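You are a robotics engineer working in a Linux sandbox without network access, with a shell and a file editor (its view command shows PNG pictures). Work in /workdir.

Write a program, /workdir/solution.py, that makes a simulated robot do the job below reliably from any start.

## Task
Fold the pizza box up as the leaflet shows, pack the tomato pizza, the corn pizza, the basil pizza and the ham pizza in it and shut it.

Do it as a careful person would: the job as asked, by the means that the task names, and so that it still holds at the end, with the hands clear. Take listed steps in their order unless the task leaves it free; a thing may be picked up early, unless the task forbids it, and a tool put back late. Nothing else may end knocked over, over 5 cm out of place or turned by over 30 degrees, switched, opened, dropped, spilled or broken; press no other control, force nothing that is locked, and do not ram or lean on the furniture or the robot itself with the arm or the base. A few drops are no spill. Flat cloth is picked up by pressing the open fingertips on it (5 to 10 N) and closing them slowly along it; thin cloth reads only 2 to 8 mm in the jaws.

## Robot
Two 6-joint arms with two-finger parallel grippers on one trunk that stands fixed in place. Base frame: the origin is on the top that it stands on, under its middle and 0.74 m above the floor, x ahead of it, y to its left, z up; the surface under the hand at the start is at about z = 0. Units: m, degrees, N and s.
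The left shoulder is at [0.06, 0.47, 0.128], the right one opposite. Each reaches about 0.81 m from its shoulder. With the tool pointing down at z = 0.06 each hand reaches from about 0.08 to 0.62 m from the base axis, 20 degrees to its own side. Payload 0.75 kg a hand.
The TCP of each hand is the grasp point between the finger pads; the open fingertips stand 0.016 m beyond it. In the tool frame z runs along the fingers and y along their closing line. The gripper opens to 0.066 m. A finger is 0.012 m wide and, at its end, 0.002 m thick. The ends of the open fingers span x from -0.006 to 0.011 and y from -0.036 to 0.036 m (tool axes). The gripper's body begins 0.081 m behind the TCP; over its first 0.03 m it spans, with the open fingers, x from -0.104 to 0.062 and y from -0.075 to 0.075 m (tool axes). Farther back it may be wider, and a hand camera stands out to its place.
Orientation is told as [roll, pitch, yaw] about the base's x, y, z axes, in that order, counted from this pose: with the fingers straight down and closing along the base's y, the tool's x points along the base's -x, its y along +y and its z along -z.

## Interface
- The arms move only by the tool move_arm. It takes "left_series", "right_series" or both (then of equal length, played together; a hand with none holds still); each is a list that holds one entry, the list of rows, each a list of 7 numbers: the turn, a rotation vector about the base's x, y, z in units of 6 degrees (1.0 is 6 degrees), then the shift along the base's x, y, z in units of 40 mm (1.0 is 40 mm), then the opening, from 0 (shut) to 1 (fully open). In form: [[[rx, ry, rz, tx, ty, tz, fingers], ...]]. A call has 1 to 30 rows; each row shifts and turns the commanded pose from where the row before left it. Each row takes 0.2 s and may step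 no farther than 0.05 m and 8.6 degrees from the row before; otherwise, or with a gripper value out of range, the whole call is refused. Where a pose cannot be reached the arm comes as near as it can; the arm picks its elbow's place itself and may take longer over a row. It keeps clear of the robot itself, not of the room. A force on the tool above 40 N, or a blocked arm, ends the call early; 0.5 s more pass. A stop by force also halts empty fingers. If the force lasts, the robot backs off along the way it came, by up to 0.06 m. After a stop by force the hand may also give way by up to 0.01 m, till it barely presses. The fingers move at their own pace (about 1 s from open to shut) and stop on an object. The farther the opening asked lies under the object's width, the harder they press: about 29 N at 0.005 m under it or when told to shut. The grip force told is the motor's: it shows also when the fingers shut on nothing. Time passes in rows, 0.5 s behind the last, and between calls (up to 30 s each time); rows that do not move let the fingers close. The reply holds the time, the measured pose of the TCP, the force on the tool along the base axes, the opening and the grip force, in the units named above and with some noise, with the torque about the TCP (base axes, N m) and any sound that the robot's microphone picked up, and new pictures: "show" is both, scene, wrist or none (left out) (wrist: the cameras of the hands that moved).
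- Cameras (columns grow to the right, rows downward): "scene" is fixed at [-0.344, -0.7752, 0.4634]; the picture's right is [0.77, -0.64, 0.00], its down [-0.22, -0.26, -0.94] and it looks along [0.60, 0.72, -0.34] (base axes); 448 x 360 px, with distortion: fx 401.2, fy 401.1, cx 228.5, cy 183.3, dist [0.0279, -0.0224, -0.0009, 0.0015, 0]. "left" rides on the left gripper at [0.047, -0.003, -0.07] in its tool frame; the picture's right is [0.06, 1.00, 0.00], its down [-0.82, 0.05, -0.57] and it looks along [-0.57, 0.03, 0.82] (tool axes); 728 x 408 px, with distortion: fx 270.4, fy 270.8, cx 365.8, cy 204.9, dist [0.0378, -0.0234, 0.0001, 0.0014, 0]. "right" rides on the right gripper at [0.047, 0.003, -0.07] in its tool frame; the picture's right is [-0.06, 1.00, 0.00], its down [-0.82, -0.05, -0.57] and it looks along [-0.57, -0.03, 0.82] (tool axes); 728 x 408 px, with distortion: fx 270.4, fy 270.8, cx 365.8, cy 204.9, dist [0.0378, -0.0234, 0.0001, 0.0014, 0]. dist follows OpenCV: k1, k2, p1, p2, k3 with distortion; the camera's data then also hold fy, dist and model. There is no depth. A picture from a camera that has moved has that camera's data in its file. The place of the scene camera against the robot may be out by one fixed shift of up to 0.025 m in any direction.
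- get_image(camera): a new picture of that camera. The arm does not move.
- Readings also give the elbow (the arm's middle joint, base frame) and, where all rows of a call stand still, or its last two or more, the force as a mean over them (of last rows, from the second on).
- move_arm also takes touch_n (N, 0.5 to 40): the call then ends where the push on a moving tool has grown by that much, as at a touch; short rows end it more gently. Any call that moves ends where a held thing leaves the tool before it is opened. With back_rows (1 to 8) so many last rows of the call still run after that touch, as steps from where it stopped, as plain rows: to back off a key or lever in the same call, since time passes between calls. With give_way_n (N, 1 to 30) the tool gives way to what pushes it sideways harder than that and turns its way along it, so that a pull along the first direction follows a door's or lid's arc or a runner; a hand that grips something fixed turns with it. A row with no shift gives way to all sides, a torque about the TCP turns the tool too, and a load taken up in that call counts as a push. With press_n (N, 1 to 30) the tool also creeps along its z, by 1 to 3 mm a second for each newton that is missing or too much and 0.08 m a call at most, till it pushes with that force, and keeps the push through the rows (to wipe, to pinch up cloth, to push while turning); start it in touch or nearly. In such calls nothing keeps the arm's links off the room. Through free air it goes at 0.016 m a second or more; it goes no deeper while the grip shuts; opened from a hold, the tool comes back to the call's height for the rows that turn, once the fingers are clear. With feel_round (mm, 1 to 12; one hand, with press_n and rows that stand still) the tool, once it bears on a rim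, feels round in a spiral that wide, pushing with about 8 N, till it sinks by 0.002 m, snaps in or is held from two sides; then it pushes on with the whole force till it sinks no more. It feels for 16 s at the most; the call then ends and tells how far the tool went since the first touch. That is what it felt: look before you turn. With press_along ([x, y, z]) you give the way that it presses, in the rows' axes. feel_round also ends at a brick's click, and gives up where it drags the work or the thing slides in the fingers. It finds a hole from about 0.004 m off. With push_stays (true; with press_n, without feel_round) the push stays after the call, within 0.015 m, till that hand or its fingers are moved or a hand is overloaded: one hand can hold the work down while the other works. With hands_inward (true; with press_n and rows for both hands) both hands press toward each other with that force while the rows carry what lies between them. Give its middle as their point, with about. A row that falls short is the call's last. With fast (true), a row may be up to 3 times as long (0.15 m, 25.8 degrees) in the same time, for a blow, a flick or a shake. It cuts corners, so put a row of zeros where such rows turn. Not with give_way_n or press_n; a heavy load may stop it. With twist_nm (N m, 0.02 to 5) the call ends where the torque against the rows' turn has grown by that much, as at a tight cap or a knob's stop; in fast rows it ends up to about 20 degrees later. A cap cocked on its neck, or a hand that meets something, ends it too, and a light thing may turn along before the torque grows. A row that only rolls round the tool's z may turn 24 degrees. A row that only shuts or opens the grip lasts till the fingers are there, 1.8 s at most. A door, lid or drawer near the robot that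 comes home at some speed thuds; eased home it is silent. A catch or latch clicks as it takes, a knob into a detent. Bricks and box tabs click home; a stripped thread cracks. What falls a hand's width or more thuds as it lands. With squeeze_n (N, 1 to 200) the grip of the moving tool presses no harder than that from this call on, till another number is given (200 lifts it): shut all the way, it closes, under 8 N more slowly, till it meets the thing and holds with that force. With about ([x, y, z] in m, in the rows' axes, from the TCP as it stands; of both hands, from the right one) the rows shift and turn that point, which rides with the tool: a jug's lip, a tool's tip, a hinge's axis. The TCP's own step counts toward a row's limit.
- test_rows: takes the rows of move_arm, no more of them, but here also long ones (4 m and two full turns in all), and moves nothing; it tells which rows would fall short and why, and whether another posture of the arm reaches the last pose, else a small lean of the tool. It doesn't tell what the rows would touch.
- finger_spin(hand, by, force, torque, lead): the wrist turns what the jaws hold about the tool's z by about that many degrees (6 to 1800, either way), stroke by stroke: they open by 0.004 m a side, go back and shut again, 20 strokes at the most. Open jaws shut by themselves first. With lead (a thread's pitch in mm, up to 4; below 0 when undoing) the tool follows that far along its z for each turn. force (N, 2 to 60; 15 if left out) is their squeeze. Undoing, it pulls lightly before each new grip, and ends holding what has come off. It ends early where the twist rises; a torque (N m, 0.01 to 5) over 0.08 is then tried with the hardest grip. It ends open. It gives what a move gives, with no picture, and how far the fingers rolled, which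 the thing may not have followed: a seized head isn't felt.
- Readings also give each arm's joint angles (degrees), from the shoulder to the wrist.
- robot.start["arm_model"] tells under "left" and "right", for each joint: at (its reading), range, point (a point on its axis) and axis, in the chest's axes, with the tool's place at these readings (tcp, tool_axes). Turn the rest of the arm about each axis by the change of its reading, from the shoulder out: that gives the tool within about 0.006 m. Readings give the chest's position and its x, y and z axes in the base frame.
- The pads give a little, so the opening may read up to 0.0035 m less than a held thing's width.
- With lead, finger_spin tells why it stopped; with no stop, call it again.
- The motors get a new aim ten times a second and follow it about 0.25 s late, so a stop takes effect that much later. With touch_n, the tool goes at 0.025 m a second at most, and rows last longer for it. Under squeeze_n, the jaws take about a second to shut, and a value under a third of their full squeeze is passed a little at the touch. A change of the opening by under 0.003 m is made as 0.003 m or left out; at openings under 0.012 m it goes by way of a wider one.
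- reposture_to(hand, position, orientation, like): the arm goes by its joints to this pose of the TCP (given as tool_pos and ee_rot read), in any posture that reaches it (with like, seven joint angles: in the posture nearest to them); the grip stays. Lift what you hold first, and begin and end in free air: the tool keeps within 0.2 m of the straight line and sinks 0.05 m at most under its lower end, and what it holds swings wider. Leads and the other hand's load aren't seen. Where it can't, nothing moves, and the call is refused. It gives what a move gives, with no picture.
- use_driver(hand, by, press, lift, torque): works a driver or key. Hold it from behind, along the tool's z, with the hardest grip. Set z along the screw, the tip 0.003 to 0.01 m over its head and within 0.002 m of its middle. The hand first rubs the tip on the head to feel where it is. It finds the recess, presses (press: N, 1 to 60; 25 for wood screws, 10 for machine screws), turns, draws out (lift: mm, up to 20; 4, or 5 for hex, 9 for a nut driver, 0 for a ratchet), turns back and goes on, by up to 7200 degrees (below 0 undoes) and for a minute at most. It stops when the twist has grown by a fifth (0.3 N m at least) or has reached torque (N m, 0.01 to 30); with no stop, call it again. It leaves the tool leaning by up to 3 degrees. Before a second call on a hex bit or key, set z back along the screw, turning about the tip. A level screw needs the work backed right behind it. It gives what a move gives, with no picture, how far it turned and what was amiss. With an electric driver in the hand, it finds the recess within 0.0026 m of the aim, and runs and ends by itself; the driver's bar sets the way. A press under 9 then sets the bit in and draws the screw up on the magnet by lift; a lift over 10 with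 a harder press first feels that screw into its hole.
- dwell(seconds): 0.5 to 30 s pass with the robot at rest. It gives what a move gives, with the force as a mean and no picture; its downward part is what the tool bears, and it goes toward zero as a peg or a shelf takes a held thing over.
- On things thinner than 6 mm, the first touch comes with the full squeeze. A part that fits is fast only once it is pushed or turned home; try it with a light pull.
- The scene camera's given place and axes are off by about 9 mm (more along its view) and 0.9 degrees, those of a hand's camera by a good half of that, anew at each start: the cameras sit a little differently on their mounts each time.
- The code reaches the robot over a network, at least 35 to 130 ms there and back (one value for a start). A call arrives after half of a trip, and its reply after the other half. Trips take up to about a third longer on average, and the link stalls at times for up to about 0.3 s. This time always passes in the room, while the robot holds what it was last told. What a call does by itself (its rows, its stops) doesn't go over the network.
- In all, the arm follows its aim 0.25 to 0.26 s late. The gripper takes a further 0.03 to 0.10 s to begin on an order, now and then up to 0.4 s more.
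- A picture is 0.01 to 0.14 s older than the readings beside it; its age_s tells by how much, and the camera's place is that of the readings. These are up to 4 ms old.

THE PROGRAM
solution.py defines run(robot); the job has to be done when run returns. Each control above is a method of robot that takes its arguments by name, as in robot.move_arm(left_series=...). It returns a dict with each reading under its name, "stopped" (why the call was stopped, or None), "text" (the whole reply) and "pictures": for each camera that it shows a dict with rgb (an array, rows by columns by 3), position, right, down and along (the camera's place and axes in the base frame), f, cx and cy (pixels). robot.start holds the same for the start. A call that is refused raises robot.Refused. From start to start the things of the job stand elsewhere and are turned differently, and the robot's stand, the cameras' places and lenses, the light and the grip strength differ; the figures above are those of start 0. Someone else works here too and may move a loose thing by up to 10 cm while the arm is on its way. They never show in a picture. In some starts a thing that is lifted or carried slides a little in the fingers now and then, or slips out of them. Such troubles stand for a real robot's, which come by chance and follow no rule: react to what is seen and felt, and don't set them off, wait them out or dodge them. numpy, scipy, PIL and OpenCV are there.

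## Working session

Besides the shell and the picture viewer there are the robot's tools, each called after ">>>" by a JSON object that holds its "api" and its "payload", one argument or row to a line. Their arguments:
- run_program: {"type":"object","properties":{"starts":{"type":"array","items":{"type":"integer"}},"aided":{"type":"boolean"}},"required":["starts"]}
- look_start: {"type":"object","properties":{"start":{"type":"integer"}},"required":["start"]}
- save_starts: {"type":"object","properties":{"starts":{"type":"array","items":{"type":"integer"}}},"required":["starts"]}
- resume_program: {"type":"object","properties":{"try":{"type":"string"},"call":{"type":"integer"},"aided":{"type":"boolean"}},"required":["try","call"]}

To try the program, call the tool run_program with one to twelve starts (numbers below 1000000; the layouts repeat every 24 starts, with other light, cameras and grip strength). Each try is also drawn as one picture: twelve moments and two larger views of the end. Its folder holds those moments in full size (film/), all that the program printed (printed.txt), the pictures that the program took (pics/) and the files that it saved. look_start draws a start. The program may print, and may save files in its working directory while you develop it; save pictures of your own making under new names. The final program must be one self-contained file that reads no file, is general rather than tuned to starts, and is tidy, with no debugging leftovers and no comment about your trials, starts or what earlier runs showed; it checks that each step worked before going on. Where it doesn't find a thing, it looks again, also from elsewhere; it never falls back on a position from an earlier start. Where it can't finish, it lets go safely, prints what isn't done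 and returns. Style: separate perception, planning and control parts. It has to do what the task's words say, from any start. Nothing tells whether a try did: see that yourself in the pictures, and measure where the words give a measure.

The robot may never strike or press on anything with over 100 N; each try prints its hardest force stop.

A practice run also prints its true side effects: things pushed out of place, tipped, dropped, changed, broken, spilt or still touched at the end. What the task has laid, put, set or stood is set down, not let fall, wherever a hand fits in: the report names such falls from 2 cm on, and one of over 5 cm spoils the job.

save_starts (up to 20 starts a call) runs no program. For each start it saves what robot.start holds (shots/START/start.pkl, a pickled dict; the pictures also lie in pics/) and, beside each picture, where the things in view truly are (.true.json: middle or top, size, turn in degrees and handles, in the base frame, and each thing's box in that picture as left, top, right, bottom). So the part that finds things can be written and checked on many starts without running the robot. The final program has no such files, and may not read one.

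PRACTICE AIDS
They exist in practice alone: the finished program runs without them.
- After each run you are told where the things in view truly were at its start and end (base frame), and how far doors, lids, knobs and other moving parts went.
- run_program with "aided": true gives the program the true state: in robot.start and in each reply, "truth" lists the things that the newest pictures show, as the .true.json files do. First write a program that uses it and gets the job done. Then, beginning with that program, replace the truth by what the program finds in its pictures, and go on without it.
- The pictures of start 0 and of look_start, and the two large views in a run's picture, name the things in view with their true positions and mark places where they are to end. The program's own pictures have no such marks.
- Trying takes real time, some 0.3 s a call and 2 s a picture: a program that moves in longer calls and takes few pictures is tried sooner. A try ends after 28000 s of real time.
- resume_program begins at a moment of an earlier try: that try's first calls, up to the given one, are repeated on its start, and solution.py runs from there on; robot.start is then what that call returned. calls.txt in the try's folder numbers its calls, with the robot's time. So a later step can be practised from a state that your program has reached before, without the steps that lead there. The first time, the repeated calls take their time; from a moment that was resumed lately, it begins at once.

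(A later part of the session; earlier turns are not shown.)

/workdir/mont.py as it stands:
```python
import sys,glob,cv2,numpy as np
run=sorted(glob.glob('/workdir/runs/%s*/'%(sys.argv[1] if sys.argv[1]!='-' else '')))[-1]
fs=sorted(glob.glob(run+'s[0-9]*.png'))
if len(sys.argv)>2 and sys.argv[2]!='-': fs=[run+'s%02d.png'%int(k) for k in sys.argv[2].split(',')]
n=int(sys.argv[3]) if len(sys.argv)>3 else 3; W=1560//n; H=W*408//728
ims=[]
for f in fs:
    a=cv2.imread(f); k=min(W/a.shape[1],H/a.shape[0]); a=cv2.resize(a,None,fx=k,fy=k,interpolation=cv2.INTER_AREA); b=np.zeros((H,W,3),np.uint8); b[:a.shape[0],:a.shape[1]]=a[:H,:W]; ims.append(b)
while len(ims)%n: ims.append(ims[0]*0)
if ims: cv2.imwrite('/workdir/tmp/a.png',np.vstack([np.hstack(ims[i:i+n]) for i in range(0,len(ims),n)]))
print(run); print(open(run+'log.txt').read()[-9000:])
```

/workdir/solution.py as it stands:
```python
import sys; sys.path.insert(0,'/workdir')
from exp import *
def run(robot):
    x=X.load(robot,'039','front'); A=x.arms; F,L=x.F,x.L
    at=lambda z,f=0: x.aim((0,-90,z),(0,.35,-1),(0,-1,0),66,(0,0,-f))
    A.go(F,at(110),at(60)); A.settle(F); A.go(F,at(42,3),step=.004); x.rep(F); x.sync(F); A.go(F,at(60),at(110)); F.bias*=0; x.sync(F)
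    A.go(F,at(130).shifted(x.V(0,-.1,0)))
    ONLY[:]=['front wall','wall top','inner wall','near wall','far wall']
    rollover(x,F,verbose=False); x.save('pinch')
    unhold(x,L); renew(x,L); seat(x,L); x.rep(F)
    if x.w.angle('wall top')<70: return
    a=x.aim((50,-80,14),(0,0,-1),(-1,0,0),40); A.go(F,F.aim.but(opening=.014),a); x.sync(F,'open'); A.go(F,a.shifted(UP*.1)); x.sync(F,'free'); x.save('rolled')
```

```bash
cd /workdir && python3 mont.py - - 4 | cut -c1-170
```

```text
/workdir/runs/048_start0/
 F tip [  2.4 -90.8  42.8] err [ 2.4 -0.8  0.8] [ 0.   0.1 -0.2] w 64.6 0.1 force [ 0.9 -0.6  6.5]
   sync 0 sync {'inner wall': 87, 'front wall': 24, 'wall top': 1, 'near front ear': 88, 'far front ear': 86, 'far wall': 90, 'near wall': 91, 'near back ear': -29, 'far 
   sync 1 sync {'inner wall': 87, 'far wall': 90, 'near wall': 90, 'near front ear': 86, 'wall top': 1, 'far front ear': 85, 'front wall': 24, 'far back ear': -31, 'near 
up F tip [ 50.7 -64.9  53.4] err [0.7 0.5 0.4] [-0.  -0.2 -0. ] w 66.1 0.7 force [-0.5 -5.5 -1.5]
45 F tip [ 49.5 -77.3  35.6] err [-0.5  1.7  1.5] [ 0.1 -0.1  0.1] w 27.0 1.8 force [-2.  -5.9  2.7]
60 F tip [ 49.3 -79.2  27. ] err [-0.7  2.2 -0.7] [ 0.3 -0.1 -0.1] w 24.3 1.6 force [1.6 5.2 2.3]
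pinch F tip [ 49.1 -84.6  19.1] err [-0.9  3.4  7.1] [ 1.1 -0.1  0.5] w 11.8 10.6 force [-1.1  1.   0.7]
   sync 2 pinch {'inner wall': 125, 'front wall': 91, 'wall top': 47, 'far wall': 91, 'near wall': 90} box [ 0.   0.  -0.5] 0.0 tilt 0
== checkpoint pinch call 327
over L tip [-59.  -84.   61.9] err [-1.   0.5 -2.1] [ 0.3 -0.1 -0. ] w 3.0 0.0 force [0.1 0.6 0.1]
   sync 3 over {'inner wall': 121, 'front wall': 90, 'wall top': 57, 'far wall': 91, 'near wall': 90} box [7.  0.1 0.5] 0.0 tilt 0
8 L tip [-57.2 -82.6  55.2] err [ 0.8  1.9 -0.8] [0.3 0.4 0.1] w 3.0 0.1 force [ 0.4 -0.8  6.3]
   sync 4 press {'inner wall': 121, 'front wall': 90, 'wall top': 58, 'far wall': 91, 'near wall': 90} box [0.  0.  0.5] 0.0 tilt 0
16 L tip [-57.4 -82.4  54.9] err [ 0.6  2.1 -0.1] [0.1 0.8 0.3] w 2.7 0.0 force [ 0.8 -1.4 15.8]
   sync 5 press {'inner wall': 120, 'front wall': 90, 'wall top': 59, 'far wall': 91, 'near wall': 90} box [0.  0.  0.5] 0.0 tilt 0
22 L tip [-57.3 -82.4  54.6] err [0.7 2.1 0.6] [0.  1.1 0.6] w 2.3 0.0 force [ 1.6 -1.4 21.7]
   sync 6 press {'inner wall': 119, 'front wall': 90, 'wall top': 60, 'far wall': 91, 'near wall': 90} box [0.  0.  0.5] 0.0 tilt 0
28 L tip [-57.6 -81.7  54.5] err [0.4 2.8 1.5] [0.  1.3 0.9] w 2.3 0.1 force [ 0.9 -3.3 29.9]
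   sync 7 press {'inner wall': 119, 'front wall': 90, 'wall top': 61, 'far wall': 91, 'near wall': 90} box [0.  0.  0.5] -1.0 tilt 0
   sync 8 off {'inner wall': 119, 'front wall': 90, 'wall top': 61, 'far wall': 91, 'near wall': 90} box [0.  0.  0.5] 0.0 tilt 0
 F tip [ 49.4 -86.9  18.9] err [4.9 0.5 6.9] [ 1.  -0.4  0. ] w 8.7 10.9 force [ 0.  -1.   0.2]
```

```bash
cd /workdir && python3 mont.py - 2,3,7,8 2 >/dev/null; ls runs/048_start0/film
```

```text
00_571s.png
01_571s.png
02_571s.png
03_601s.png
04_601s.png
05_601s.png
06_601s.png
07_601s.png
08_601s.png
09_629s.png
10_629s.png
11_629s.png
```

View /workdir/tmp/a.png

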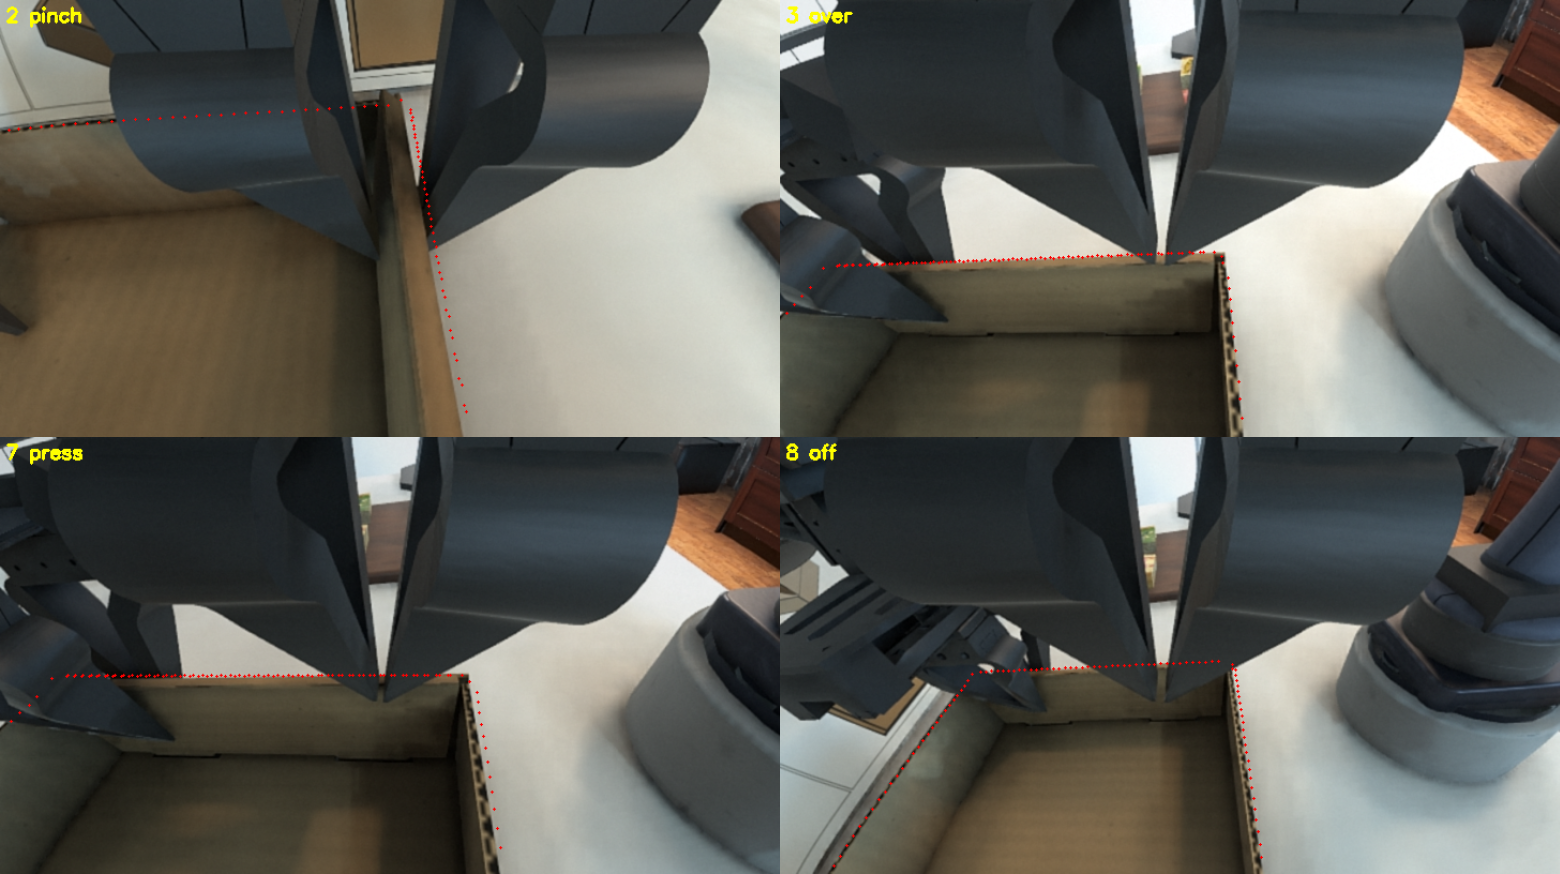

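View /workdir/runs/048_start0/film.png

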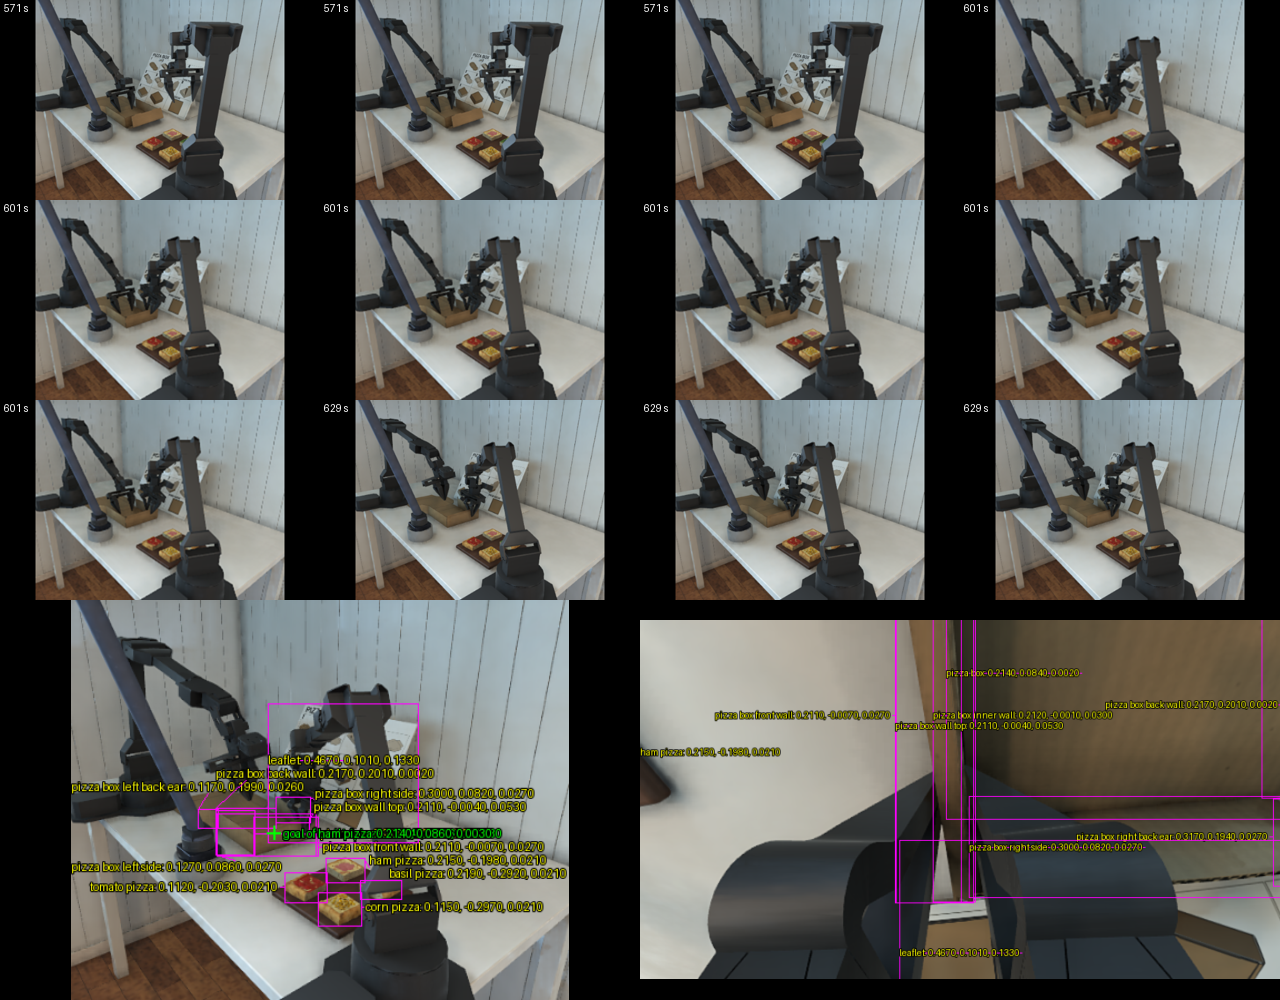

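```bash
cd /workdir; ls; wc -l src/*.py dev.py exp.py solution.py; cat exp.py
```

```text
__pycache__
dev.py
exp.py
lib0.py
main.py
mont.py
pics
runs
shots
solution.py
src
start0
tmp
vis0.py
  130 src/a_geometry.py
  105 src/a_model.py
  253 src/b_perception.py
  170 src/d_control.py
  100 dev.py
  140 exp.py
   12 solution.py
  910 total
"""experimental steps (not part of the solution)"""
from dev import *
def follow(x,h,before):
    p0,R0=before; p1,R1=h.pose(); w=x.w; dy=rotvec(R1@R0.T)[2]; w.state[24:26]=(p1+rot(UP*dy)@(np.r_[w.state[24:26],0]-p0))[:2]; w.state[26]+=dy; w.loosen(.004,2)
def drag(x,h,shift):
    A=x.arms; a=x.aim((0,20,3),(0,0,-1),(0,1,0),66); A.go(h,a.shifted(UP*.06),a.shifted(UP*.01)); A.go(h,a,a.but(push=-7*UP),step=.006)
    before=h.pose(); b=a.shifted(shift); A.go(h,b.but(push=-7*UP),b,step=.008); follow(x,h,before)
    A.go(h,b.shifted(UP*.015),step=.008); A.go(h,b.shifted(UP*.07))
def carry(x,h,target,s=1):
    A=x.arms; w=x.w; old=w.state[24:27].copy(); n='far wall' if s>0 else 'near wall'
    at=lambda z,wd: x.aim((s*87,20,z),(0,0,-1),(0,1,0),wd)
    A.go(h,at(75,50),at(20,50)); A.go(h,at(20,0),squeeze_n=200); A.go(h,at(20,0)); x.rep(h,'grip'); before=h.pose()
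    a=at(24,0); w.state[24:27]=target; b,c,d=at(24,0),at(20,0),at(75,50); w.state[24:27]=old
    A.go(h,a,b,c,step=.01,degrees=3); x.rep(h,'moved'); follow(x,h,before); A.go(h,c.but(opening=.05),d)
def stroke(x,h,name,edge,cam,along=0,top=46,d=None,end=None,press=18,hold=8,verbose=False,rate=3,pull=6,sq=13,clear=0,over=4,high=0,beta=150):
    A=x.arms; _,mid,out,_=Box.PANELS[name]; u=x.V(*out,0); o=x.P(*mid,3)+x.V(*cam)*along*MM; e=on_panel(x,edge[0],(*edge[1],1.5))-o+1.5*MM*UP; R=np.hypot(e@u,e[2])*1000; th=np.arctan2(e[2],e@u)
    d=d or min(32,61-R*np.cos(th))
    def at(roll,w,under=0,press=press,pull=0):
        r=np.radians(roll); c=u*np.cos(r)+UP*np.sin(r); ax=tool_axes(u*np.sin(r)-UP*np.cos(r),x.V(*cam))
        return Aim(o-u*d*MM+c*w/2*MM,ax,max(0,w-under)*MM,-press*UP-pull*u,-w/2*MM*np.sign(ax[:,1]@c))
    def rep(t):
        p,Rr=h.pose(); s=Rr[:,1]*np.sign(Rr[:,1]@u)*h.opening/2; f=lambda q: np.array([(q-o)@u,(q-o)@x.V(*cam),q[2]])*1000
        log('  ',t,'in',f(p-s),'out',f(p+s),'w',round(h.opening*1000,1),h.grip,'F',round(h.force@u),h.force[2],'yaw',round(np.degrees(rotvec(Rr@h.aim.axes.T))[2],1))
    flat=th<.1; r0=-3 if flat else -1; a=at(r0,66,press=0)
    w=d+R*np.cos(th); b=a.shifted(u*clear*MM); A.go(h,b.shifted(UP*(.025+high*MM+R*MM*np.sin(th))),b.shifted(UP*.008)); A.settle(h); clear and A.go(h,a.shifted(UP*.006),step=.004); A.go(h,at(r0,66,press=2),step=.004)
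    h.bias*=0
    if flat and over: w-=over; A.go(h,at(r0,w,press=2),at(r0,w,press=2),squeeze_n=9)
    A.go(h,at(r0,w if flat and over else 66),at(r0,w-1,7,pull=pull*flat),at(r0,w-1,7,pull=pull*flat),squeeze_n=sq if flat else 9)
    if verbose: rep('sq')
    rise=R*np.sin(th); roll=r0
    span=lambda r: d*np.cos(np.radians(r))+np.sqrt(max(0,R*R-(rise+d*np.sin(np.radians(r)))**2))
    be=np.radians(beta); end=(d*np.sin(be)+1.5*np.cos(be)+1.5)/np.sin(be-np.radians(top))
    if flat:
        A.go(h,at(-2,w-1,7,pull=pull),at(-.5,w-1,7,pull=pull),at(20,w-2,7,pull=pull),degrees=rate); rep(20); A.go(h,at(top,w-4,7),degrees=rate)
    else:
        for nxt in [*range(12,top-5,12),top]:
            w=max(end,h.opening*1000+max(-6,span(nxt)-span(roll))); A.go(h,at(nxt,w,min(7,w-end)),degrees=3); roll=nxt
            if verbose: rep(nxt)
        for k in range(8):
            w=h.opening*1000
            if w<end+1 or (k and w>last-.7): break
            last=w; v=max(end,w-2); A.go(h,at(top,v,min(7,v-end)),squeeze_n=13)
    rep(f'top d={d:.0f} end={end:.1f}'); x.rb.dwell(seconds=hold); x.sync(h,'top')
    a=at(top,66,press=0); w=h.opening*1000; h.aim=h.aim.but(opening=(w+3.5)*MM); A.go(h,at(top,w+3.5,press=2),*[at(top,v,press=2) for v in np.arange(w+8,66,6)],at(top,66,press=0),a.shifted(UP*.03+u*.004),a.shifted(UP*(.07+high*MM)))
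def hold(x,h,p=(0,30),lean=(0,.5),cam=(0,1,0),press=15):
    a=x.aim((*p,3),(-lean[0],-lean[1],-1),cam,66); x.arms.go(h,a.shifted(UP*.08),a.shifted(UP*.01)); x.arms.go(h,a,a.but(push=-press*UP),step=.005)
def unhold(x,h):
    a=h.aim.but(push=(0,0,0)); x.arms.go(h,a,a.shifted(UP*.09))
def on_panel(x,name,flat,angles={}):
    ang=x.w.state[27:].copy()
    for n,v in angles.items(): ang[Box.NAMES.index(n)]=np.radians(v)
    return carried(panel_poses(ang,x.w.frame()),[Box.NAMES.index(name)],np.array([flat],float)*MM)[0]
def panel(x,name,angles={}):
    ang=x.w.state[27:].copy()
    for n,v in angles.items(): ang[Box.NAMES.index(n)]=np.radians(v)
    M,t=panel_poses(ang,x.w.frame()); k=Box.NAMES.index(name); return M[k],t[k]
def ear(x,h,s,end,top,r=38,depth=22,hold=8,wall=86):
    A=x.arms; side='far' if s>0 else 'near'; n=f'{side} {end} ear'; e=-1 if end=='front' else 1; wn=f'{side} wall'
    def at(a,w,up=0,tilt=wall):
        M,t=panel(x,n,{n:a,wn:tilt}); ax=tool_axes(panel(x,n,{n:a,wn:wall})[0]@[-s,0,0],M@[0,e,0])
        return Aim(M@np.array([s*(134.5-depth),e*(88+r),1.5])*MM+t+UP*up*MM,ax,w*MM)
    a0=x.w.angle(n); w0=x.w.angle(wn)
    A.go(h,at(a0,30,70,w0),at(a0,30,35,w0)); A.go(h,at(a0,30,0,w0),at(a0,5),step=.01); x.rep(h,'start')
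    A.go(h,*[at(a,5) for a in np.arange(a0,top,6)],at(top,5)); x.rep(h,'end'); x.rb.dwell(seconds=hold); x.sync(h,'ear')
    rest=.67*(top-12); A.go(h,at(top-5,9),*[at(a,9) for a in np.arange(top-6,rest,-6)],at(rest,9),at(rest,24)); A.go(h,at(rest,24,70))
def renew(x,h):
    x.arms.restart(h,*h.model.chain(h.q)[:2]); h.bias*=0
def rollover(x,h,cam=(-1,0,0),verbose=True,lam0=33,high=35,along=50):
    A=x.arms; rad=np.radians
    def at(O,lam,w,push=(0,0,0)):
        c=np.array([np.cos(rad(lam)),np.sin(rad(lam))]); m=np.array(O)+c*w/2
        return x.aim((along,*m),(0,c[1],-c[0]),cam,w,push)
    def raised(t,force=2.5):
        t=rad(t); d=np.array([-np.cos(t),np.sin(t)]); n=np.array([-np.sin(t),-np.cos(t)]); H=np.array([-91.5,1.5])
        O=H+(high-1.5)*d+1.5*n; corner=H+58.5*d+1.5*n; c=np.array([np.cos(rad(lam0)),np.sin(rad(lam0))])
        return at(O+c*min(0,(corner-O)@c),lam0,66,(0,*(-n*force)))
    def rolled(psi,rho=36):
        phi=np.interp(psi,[52,70,90],[0,45,90]); p=rad(psi)
        h2=np.array([-91.5,51.5])+7*np.array([np.sin(rad(phi)),np.cos(rad(phi))])
        I=h2+rho*np.array([np.cos(p),-np.sin(p)])+1.5*np.array([np.sin(p),np.cos(p)])
        O=np.array([-93,min(high,I[1])]); v=I-O
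        return at(O,np.degrees(np.arctan2(v[1],v[0])),np.hypot(*v),(0,np.interp(psi,[0,15],[2.5,0]),-np.interp(psi,[0,10,50,90],[0,2.5,2.5,0])))
    t0=x.w.angle('front wall'); a=raised(t0,0); back=-a.axes[:,2]; out=x.V(0,-1,0)
    low=a.shifted(out*.006)
    A.go(h,low.shifted(back*.09)); A.go(h,low.shifted(back*.02),low,step=.012)
    A.track(h,*[raised(t) for t in np.arange(t0,90,4)],*[raised(90)]*4,rows=4); x.rep(h,'up')
    if verbose: x.sync(h,'up')
    for lo,hi in ((-6,45),(45,60)):
        A.track(h,*[rolled(p) for p in np.arange(lo,hi+.1,3)],squeeze_n=15); x.rep(h,hi)
        if verbose: x.sync(h,str(hi))
    at=lambda z,f: x.aim((along,-88,z),(0,0,-1),cam,0,(0,0,-f))
    h.bias*=.5; A.go(h,at(24,6),squeeze_n=13); A.go(h,at(12,10),step=.004); A.go(h,at(12,0),at(12,0),squeeze_n=20); A.go(h,at(12,0),squeeze_n=12); x.rep(h,'pinch'); x.sync(h,'pinch')
def seat(x,h,along=-58,f=28):
    A=x.arms; at=lambda z,f=0: x.aim((along,-84.5,z),(.15,-.2,-1),(0,1,0),3,(0,0,-f))
    A.go(h,at(100).shifted(x.V(0,.06,0)),at(80),at(64)); A.settle(h); x.rep(h,'over'); x.sync(h,'over'); A.go(h,at(57),step=.004)
    for z,p in ((56,8),(55,16),(54,22),(53,f)):
        A.go(h,at(z,p)); x.rep(h,p); x.sync(h,'press')
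    A.go(h,at(56,0),at(80),at(100).shifted(x.V(0,.06,0))); h.bias*=0; x.sync(h,'off')
def rub(x,h,cam=(-1,0,0),sq=16,z0=24,push=24):
    A=x.arms; at=lambda z,f: x.aim((0,-88,z),(0,0,-1),cam,0,(0,0,-f))
    A.go(h,at(z0,5),squeeze_n=sq); A.go(h,at(z0,5)); x.rep(h,'pinch'); x.sync(h,'pinch')
    for z in np.linspace(z0,8,4):
        A.track(h,at(z,push)); x.rep(h,z); x.sync(h,'rub')
    A.go(h,at(8,10),squeeze_n=200); A.go(h,at(8,10)); x.rep(h,'hard'); x.sync(h,'hard')
    A.go(h,at(10,0).but(opening=.04)); x.sync(h,'open')
def presstop(x,h,f=26,hold=8,cam=(0,-1,0),y=-87):
    A=x.arms; at=lambda z,f=0: x.aim((0,y,z),(0,0,-1),cam,66,(0,0,-f))
    A.go(h,at(80),at(64)); A.settle(h); A.go(h,at(58),step=.004)
    for k,(z,p) in enumerate(((57,8),(56,16),(54,f))):
        A.track(h,at(z,p)); x.rep(h,p); x.sync(h,'press')
    x.rb.dwell(seconds=hold); x.sync(h,'press'); A.go(h,at(56,0),at(80)); h.bias*=0; x.sync(h,'off')
def repinch(x,h,cam=(-1,0,0)):
    A=x.arms; at=lambda z,w,f=0: x.aim((0,-94+w/2 if w>12 else -88,z),(0,0,-1),cam,w,(0,0,-f))
    A.go(h,at(85,50).shifted(x.V(0,-.006,0))); A.go(h,at(20,50).shifted(x.V(0,-.006,0))); A.settle(h)
    A.track(h,*[at(20,w) for w in np.arange(50,7,-4)],squeeze_n=200); A.go(h,at(20,0,10)); A.go(h,h.aim); x.rep(h,'pinch'); x.sync(h,'pinch')
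    A.go(h,at(20,0).but(opening=.05)); A.go(h,at(85,0).but(opening=.05)); h.bias*=0; x.sync(h,'free')
def first(x,h,name,R,cam,along=0,d=5,press=18,sq=13,sq2=6,pull=6,pull2=2,switch=4,rolls=(8,12,16,22,30),over=4):
    A=x.arms; _,mid,out,_=Box.PANELS[name]; u=x.V(*out,0); o=x.P(*mid,3)+x.V(*cam)*along*MM
    def at(roll,w,under=0,press=press,pull=0):
        r=np.radians(roll); c=u*np.cos(r)+UP*np.sin(r); ax=tool_axes(u*np.sin(r)-UP*np.cos(r),x.V(*cam))
        return Aim(o-u*d*MM+c*w/2*MM,ax,max(0,w-under)*MM,-press*UP-pull*u,-w/2*MM*np.sign(ax[:,1]@c))
    def rep(t):
        p,Rr=h.pose(); s=Rr[:,1]*np.sign(Rr[:,1]@u)*h.opening/2; f=lambda q: np.array([(q-o)@u,(q-o)@x.V(*cam),q[2]])*1000
        log('  ',t,'in',f(p-s),'out',f(p+s),'w',round(h.opening*1000,1),h.grip,'F',round(h.force@u),h.force[2]); x.sync(h,str(t))
    r0=-3; a=at(r0,66,press=0); w=d+R
    A.go(h,a.shifted(UP*.025),a.shifted(UP*.008)); A.settle(h); A.go(h,at(r0,66,press=2),step=.004); h.bias*=0
    w-=over; A.go(h,at(r0,w,press=2),at(r0,w,press=2),squeeze_n=9)
    A.go(h,at(r0,w),at(r0,w-1,7,pull=pull),at(r0,w-1,7,pull=pull),squeeze_n=sq); rep('sq')
    A.go(h,at(-2,w-1,7,pull=pull),at(-.5,w-1,7,pull=pull),at(switch,w-1,7,pull=pull),degrees=3); rep(switch)
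    for r in rolls:
        A.go(h,at(r,w-1,7,pull=pull2),degrees=3,squeeze_n=sq2); rep(r)
    w=h.opening*1000; top=r; h.aim=h.aim.but(opening=min(66,w+3.5)*MM); a=at(top,66,press=0); A.go(h,at(top,min(66,w+3.5),press=2),a,a.shifted(UP*.03+u*.004),a.shifted(UP*.07))
def rub(x,h,cam=(-1,0,0),sq=11,z0=32,push=16):
    A=x.arms; at=lambda z,f,w=0: x.aim((0,-88,z),(0,0,-1),cam,w,(0,0,-f))
    h.bias*=0; A.go(h,at(z0-6,0),squeeze_n=200); A.go(h,h.aim); x.rep(h,'pinch'); x.sync(h,'pinch')
    A.go(h,at(z0-6,0),squeeze_n=sq); x.rep(h,'soft'); x.sync(h,'soft')
    for z,f in ((z0-6,push),(18,push),(10,push),(6,push+4),(6,push+8)):
        A.go(h,at(z,f),step=.003); x.rep(h,z); x.sync(h,'rub')
    x.rb.dwell(seconds=6); x.sync(h,'rub')
    A.go(h,at(10,0,14),at(10,0,50)); x.sync(h,'open')
```

```bash
cd /workdir; cat dev.py; cat solution.py; cat src/d_control.py
```

```text
"""development harness (not part of the solution)"""
import pickle,glob,os,sys,time
for _f in sorted(glob.glob('/workdir/src/*.py')): exec(compile(open(_f).read(),_f,'exec'))
np.set_printoptions(suppress=True,linewidth=200,precision=1)
LOG=None; ONLY=[]
def log(*a):
    global LOG
    LOG=LOG or open('log.txt','a',buffering=1); print(*a,file=LOG)
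class Counting:
    def __init__(s,robot,n=0): s.r=robot; s.n=n; s.start=robot.start; s.Refused=robot.Refused; s.truth={}; s.fresh={}; s.see(robot.start)
    def see(s,r):
        if r.get('pictures'):
            s.fresh={t['name'].replace('pizza box ',''):t for t in r.get('truth') or []}; s.truth.update(s.fresh)
    def __getattr__(s,k):
        def f(**kw):
            r=getattr(s.r,k)(**kw); s.n+=1; s.see(r)
            open('texts.txt','a').write('--- %d %s\n%s\n'%(s.n,k,r['text']))
            odd=[l for l in r['text'].split('\n') if not l.startswith(('left_','right_','time','chest','left joints','right joints','taken'))]
            if odd: log('  [call %d]'%s.n,' | '.join(odd)[:300])
            return r
        return f
class X:
    """experiment helper"""
    def __init__(s,robot):
        s.rb=Counting(robot); s.arms=Arms(s.rb); s.w=World(s.arms.hands); s.k=0
    def save(s,name):
        rb,rep=s.rb,s.arms.reply; s.rb=s.arms.robot=s.arms.reply=None; s.n=rb.n; s.tr=rb.truth
        pickle.dump(s,open(f'ck_{name}.pkl','wb')); s.rb=s.arms.robot=rb; s.arms.reply=rep; log('== checkpoint',name,'call',rb.n)
    @staticmethod
    def load(robot,run,name):
        s=pickle.load(open(glob.glob(f'/workdir/runs/{run}_*/ck_{name}.pkl')[0],'rb')); s.rb=s.arms.robot=Counting(robot,s.n); s.rb.truth={**s.tr,**s.rb.truth}; s.k=0; return s
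    def P(s,x,y,z): o,A=s.w.frame(); return o+A@np.array([x,y,z])*MM
    def V(s,x,y,z): return s.w.frame()[1]@np.array([x,y,z],float)
    def inbox(s,p): o,A=s.w.frame(); return (p-o)@A*1000
    def aim(s,p,fingers,cam,w=0,push=(0,0,0)): return Aim(s.P(*p),tool_axes(s.V(*fingers),s.V(*cam)),w*MM,s.V(*push))
    def rep(s,h,tag=''):
        p,R=h.pose(); A=s.w.frame()[1]
        log(tag,'F' if h is s.F else 'L','tip',s.inbox(p),'err',(p-h.aim.position)@A*1000,np.degrees(rotvec(R@h.aim.axes.T))@A,'w',round(h.opening*1000,1),h.grip,'force',h.force@A)
    def nm(s,k):
        a,b=('far','near') if s.w.state[26]%(2*np.pi)<np.pi else ('near','far')
        return k.replace('right',a).replace('left',b).replace(' side',' wall').replace('lid wing','wing')
    def angles(s,T=None): return {s.nm(k):round(t['now']) for k,t in (T or s.rb.fresh).items() if 'now' in t and abs(t['now'])>.6 and (not ONLY or any(o in s.nm(k) for o in ONLY))}
    def boxerr(s):
        b=s.rb.fresh.get('pizza box inside'.replace('pizza box ','')) or None; b=s.rb.fresh.get('pizza box')
        return '' if not b else f"box {s.inbox(np.array(b['centre']))-[0,0,1.5]} {(b['yaw']+90-np.degrees(s.w.state[26])+180)%360-180:.1f} tilt {b['tilt']}"
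    def show(s,pic,name,tag,view=None):
        im=np.ascontiguousarray(pic['rgb'][...,::-1]).copy()
        if view is not None:
            for p in box_edges(view,s.w.frame(),s.w.state[27:])[2]: cv2.circle(im,tuple(np.round(p).astype(int)),1,(0,0,255),-1)
        if name!='scene': im=im[::-1,::-1].copy()
        cv2.putText(im,f'{s.k} {tag}',(5,20),0,.6,(0,255,255),2); cv2.imwrite(f's{s.k:02d}.png',im); s.k+=1
    def snap(s,h,tag=''):
        name=h if isinstance(h,str) else h.name; pic=s.arms.picture(name); s.show(pic,name,tag); log('   snap',s.k-1,tag,s.angles(),s.boxerr()); return pic
    def truthbox(s):
        b=s.rb.truth['pizza box']; s.w.state[24:27]=[*b['centre'][:2],np.radians(b['yaw']+90)]
    def look(s,h,tag='look',**k):
        pic=s.arms.picture(h.name); pickle.dump((s.w,h,pic,s.angles(),k),open(f'look{s.k:02d}.pkl','wb')); t=time.time(); r=s.w.observe(h,pic,**k); t=time.time()-t
        for g in s.arms.hands.values(): g.aim=g.aim.but(position=g.model.tip(g.aim_q)[0],axes=g.model.tip(g.aim_q)[1])
        s.show(pic,h.name,tag,s.w.view(h,pic)); T=s.angles()
        log('   look',s.k-1,tag,r and f'{r[0].sum()}/{r[1].sum()}',s.w.state[24:26]*1000,round(np.degrees(s.w.state[26])-90,1),s.boxerr(),{n:(round(s.w.angle(n)),T.get(n)) for n in Box.NAMES if abs(s.w.angle(n))>1 or n in T}); return r
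    def sync(s,h,tag='sync'):
        name=h if isinstance(h,str) else h.name; pic=s.arms.picture(name); before=pickle.dumps((s.w,h,pic)); w=s.w; e=s.boxerr(); T=s.rb.fresh
        b=T.get('pizza box')
        if b: w.state[24:27]=[*b['centre'][:2],w.state[26]+np.radians((b['yaw']+90-np.degrees(w.state[26])+180)%360-180)]
        for k,t in T.items():
            if 'now' in t:
                if s.nm(k) in Box.NAMES: w.expect(s.nm(k),t['now'],1)
                else: log('??',k)
        if name!='scene': pickle.dump((before,w.state.copy(),[s.nm(k) for k in T]),open(f'sync{s.k:02d}.pkl','wb'))
        s.show(pic,name,tag,None if name=='scene' else w.view(h,pic)); log('   sync',s.k-1,tag,s.angles(),e)
    def setup(s):
        s.truthbox(); s.w.loosen(.002,.6); m=np.sign(np.sin(s.w.state[26])); H=s.arms.hands; s.m=m
        s.L,s.F=(H['left'],H['right']) if m>0 else (H['right'],H['left'])
        for h in (s.L,s.F):
            sg=1 if h.name=='left' else -1; R=from_rpy([0,20,-65*sg]); s.arms.restart(h,[0.2,0.26*sg,0.2],R); shots=[]
            for w in (.033,.066):
                s.arms.go(h,h.aim.but(opening=w)); s.arms.go(h,h.aim); pic=s.arms.picture(h.name); v=View(pic); p,R=h.pose()
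                shots.append((v.at((v.position-p)@R,R.T@v.axes) if not shots else v.at(shots[0][0].position,shots[0][0].axes),h.opening))
            h.mount,q=fit_mount(shots); log('mount',h.mount[0]*1000,q)
        for h,sg in ((s.L,1),(s.F,-1)):
            h.home=h.aim
            for k,(p,f,c) in enumerate((((0,130,170),(0,.25,-1),(0,1,0)),((-10,100,120),(.1,0,-1),(-1,1,0)),((10,100,110),(-.2,0,-1),(1,.6,0)))):
                s.arms.go(h,s.aim((p[0],p[1]*sg,p[2]),(f[0],f[1]*sg,f[2]),(c[0],c[1]*sg,0),66)); s.look(h,reach=30 if k==0 else 15)
            s.arms.go(h,h.home)
        log(np.degrees(s.w.state[[0,1,2,3,4,5,12,13,14,15,16,17]]))
class Mock:
    """kinematic stand-in for the robot: checks reach only"""
    class Refused(Exception): pass
    def __init__(s): s.start={}
def mock(run,name):
    x=X.load(Mock(),run,name); A=x.arms; x.qs={h.name:[] for h in A.hands.values()}
    def move(ways,step=.03,degrees=6.5,**o):
        for h,aims in ways.items():
            for a in spaced(h.aim,aims,step,degrees):
                try: h.commit(h.rows([a])[1])
                except Unfinished: print('UNREACHED',h.name,x.inbox(a.position),np.degrees(h.aim_q)); raise
                h.q=h.aim_q; h.opening=a.opening; x.qs[h.name].append(np.degrees(h.q))
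    A.move=move; x.sync=lambda h,tag='': print('  at',tag,h.name,np.degrees(h.q)); x.rb=type('R',(),{'dwell':lambda s,**k:0})()
    global log; log=lambda *a:0
    return x
import sys; sys.path.insert(0,'/workdir')
from exp import *
def run(robot):
    x=X.load(robot,'039','front'); A=x.arms; F,L=x.F,x.L
    at=lambda z,f=0: x.aim((0,-90,z),(0,.35,-1),(0,-1,0),66,(0,0,-f))
    A.go(F,at(110),at(60)); A.settle(F); A.go(F,at(42,3),step=.004); x.rep(F); x.sync(F); A.go(F,at(60),at(110)); F.bias*=0; x.sync(F)
    A.go(F,at(130).shifted(x.V(0,-.1,0)))
    ONLY[:]=['front wall','wall top','inner wall','near wall','far wall']
    rollover(x,F,verbose=False); x.save('pinch')
    unhold(x,L); renew(x,L); seat(x,L); x.rep(F)
    if x.w.angle('wall top')<70: return
    a=x.aim((50,-80,14),(0,0,-1),(-1,0,0),40); A.go(F,F.aim.but(opening=.014),a); x.sync(F,'open'); A.go(F,a.shifted(UP*.1)); x.sync(F,'free'); x.save('rolled')


# =============================================================== control

class Aim:
    """A place for the fingertips: pose, opening, and a push that acts lever along the closing line."""

    def __init__(self, position, axes, opening, push=(0, 0, 0), lever=0.0):
        self.position = np.array(position, float)
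        self.axes = axes
        self.opening = opening
        self.push = np.array(push, float)
        self.lever = lever

    def but(self, **changes):
        return Aim(**{**vars(self), **changes})

    def shifted(self, shift):
        return self.but(position=self.position + shift)

    def toward(self, other, share):
        mix = lambda a, b: a + (b - a) * share
        return Aim(mix(self.position, other.position), rot(rotvec(other.axes @ self.axes.T) * share) @ self.axes,
                   mix(self.opening, other.opening), mix(self.push, other.push), mix(self.lever, other.lever))


class Hand:
    """One arm: its readings, its commanded pose, and the feed-forward for its soft joints."""

    FULL = 0.066
    PLAY = np.radians([0.37, 0.6, 0.5, 0.13, 0.13, 0.28])       # lag that friction causes
    SAG = np.radians([0.0, 0.16, 0.14, 2.5, 0.7, 0.0])          # per N m of the arm's weight
    MOST_BIAS = np.radians([1.5, 1.2, 1.2, 3.0, 2.5, 2.0])
    STIFFNESS = np.array([100.0, 265.0, 227.0, 20.0, 37.0, 10.4])

    def __init__(self, name, start):
        self.name = name
        self.model = ArmModel(start["arm_model"][name], np.array(start["chest position"]))
        self.mount = None
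        self.bias = np.zeros(6)
        self.lean = np.zeros(6)
        self.read(start)
        self.commanded = self.model.chain(self.q)[:2]
        self.accept_pose()

    def read(self, reply):
        get = lambda key: np.array(reply[f"{self.name}_{key}"], float)
        coarse = np.radians(get("joint angles"))[ArmModel.JOINTS]
        self.q, ok = self.model.solve(get("tool_pos"), from_rpy(get("ee_rot")), coarse)
        if not ok or np.abs(self.q - coarse).max() > 0.01:
            self.q = coarse
        self.opening = float(get("gripper_width"))
        self.force = get("wrist_force")
        self.grip = float(get("finger_force"))

    def pose(self):
        return self.model.tip(self.q)

    def accept_pose(self):
        """Takes the place where the hand stands as its aim."""
        self.aim = Aim(*self.pose(), self.opening)
        self.aim_q = self.q.copy()

    def halted(self):
        """After a stop the robot holds the hand where it stands."""
        self.commanded = self.model.chain(self.q - self.SAG * self.model.weight_torque(self.q))[:2]

    def strain(self, q, aim):
        """How far the joints' command must lie ahead for the aim's push."""
        return self.model.force_torque(q, aim.push, aim.lever) / self.STIFFNESS

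    def rows(self, aims):
        """Rows of move_arm for a series of close aims; advances the commanded pose."""
        rows, q, lean, (position, axes) = [], self.aim_q, self.lean, self.commanded
        strain = self.strain(q, self.aim)
        for aim in aims:
            new_q, ok = self.model.reach(aim.position, aim.axes, q)
            if not ok:
                raise Unfinished(f"the {self.name} hand cannot reach {aim.position.round(3)}")
            new_strain = self.strain(new_q, aim)
            lean = np.clip(lean + (new_q - q + 0.3 * (new_strain - strain)) / np.radians(0.15), -1, 1)
            q, strain = new_q, new_strain
            ahead = self.PLAY * lean - self.SAG * self.model.weight_torque(q) + self.bias + strain
            p, m, _, _ = self.model.chain(q + ahead)
            spin, shift = np.degrees(rotvec(m @ axes.T)), p - position
            spin *= min(1.0, 8.5 / (np.linalg.norm(spin) + 1e-9))
            shift *= min(1.0, 0.049 / (np.linalg.norm(shift) + 1e-9))
            position, axes = position + shift, rot(np.radians(spin)) @ axes
            rows.append([*map(float, spin / 6), *map(float, shift / 0.04),
                         float(np.clip(aim.opening / self.FULL, 0, 1))])
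        return rows, (aims[-1], q, lean, (position, axes))

    def commit(self, state):
        self.aim, self.aim_q, self.lean, self.commanded = state


def spaced(start, aims, step, degrees):
    """The way through the aims, cut into rows no longer than step and degrees."""
    series = []
    for aim in aims:
        far = max(np.linalg.norm(aim.position - start.position) / step,
                  np.degrees(np.linalg.norm(rotvec(aim.axes @ start.axes.T))) / degrees,
                  abs(aim.opening - start.opening) / 0.015,
                  np.linalg.norm(aim.push - start.push) / 3)
        count = max(1, int(np.ceil(far - 1e-6)))
        series += [start.toward(aim, (k + 1) / count) for k in range(count)]
        start = aim
    return series


class Arms:
    """Moves the hands and takes their pictures."""

    def __init__(self, robot):
        self.robot = robot
        self.hands = {name: Hand(name, robot.start) for name in ("left", "right")}
        self.reply = robot.start

    def note(self, reply):
        self.reply = reply
        for hand in self.hands.values():
            hand.read(reply)

    def restart(self, hand, position, axes):
        """Sends a hand to a TCP pose in free air, which makes its commanded pose known."""
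        self.note(self.robot.reposture_to(hand=hand.name, position=[float(v) for v in position],
                                          orientation=[float(v) for v in to_rpy(axes)]))
        hand.commanded = (np.array(position, float), axes)
        hand.accept_pose()

    def move(self, ways, step=0.03, degrees=6.5, **options):
        """Takes each hand of {hand: [aims]} through its aims, the hands together."""
        series = {hand: spaced(hand.aim, aims, step, degrees) for hand, aims in ways.items()}
        count, first = max(map(len, series.values())), 0
        while first < count:
            parts = {hand: (aims + aims[-1:] * count)[first:min(first + 30, count)] for hand, aims in series.items()}
            rows = {f"{hand.name}_series": [hand.rows(aims)[0]] for hand, aims in parts.items()}
            self.note(self.robot.move_arm(**rows, **options))
            stopped = self.reply["stopped"] or ""
            row = re.search(r"row (\d+)", stopped)
            done = int(row[1]) if row else 30
            for hand, aims in parts.items():
                hand.commit(hand.rows(aims[:max(done, 1)])[1])
            for hand in self.hands.values() if stopped else ():
                hand.halted()
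                series.setdefault(hand, [hand.aim])
            if stopped and "left the tool" not in stopped:
                raise Unfinished(stopped)
            first += max(done - bool(stopped), 1)

    def go(self, hand, *aims, **options):
        self.move({hand: list(aims)}, **options)

    def track(self, hand, *aims, step=0.004, degrees=4.0, rows=3, **options):
        """Goes through the aims in short calls, and after each makes up for what the load has bent the arm."""
        series = spaced(hand.aim, aims, step, degrees)
        for first in range(0, len(series), rows):
            self.go(hand, *series[first:first + rows], **options)
            hand.bias = np.clip(hand.bias + 0.7 * (hand.aim_q - hand.q), -hand.MOST_BIAS, hand.MOST_BIAS)

    def settle(self, hand, within=1.5 * MM, tries=3):
        """Corrects a hand in free air by its readings."""
        for _ in range(tries):
            if np.linalg.norm(hand.pose()[0] - hand.aim.position) < within:
                break
            hand.bias += np.clip(hand.aim_q - hand.q, -0.015, 0.015)
            self.go(hand, hand.aim)

    def picture(self, name):
        return self.robot.get_image(camera=name)["pictures"][name]
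```

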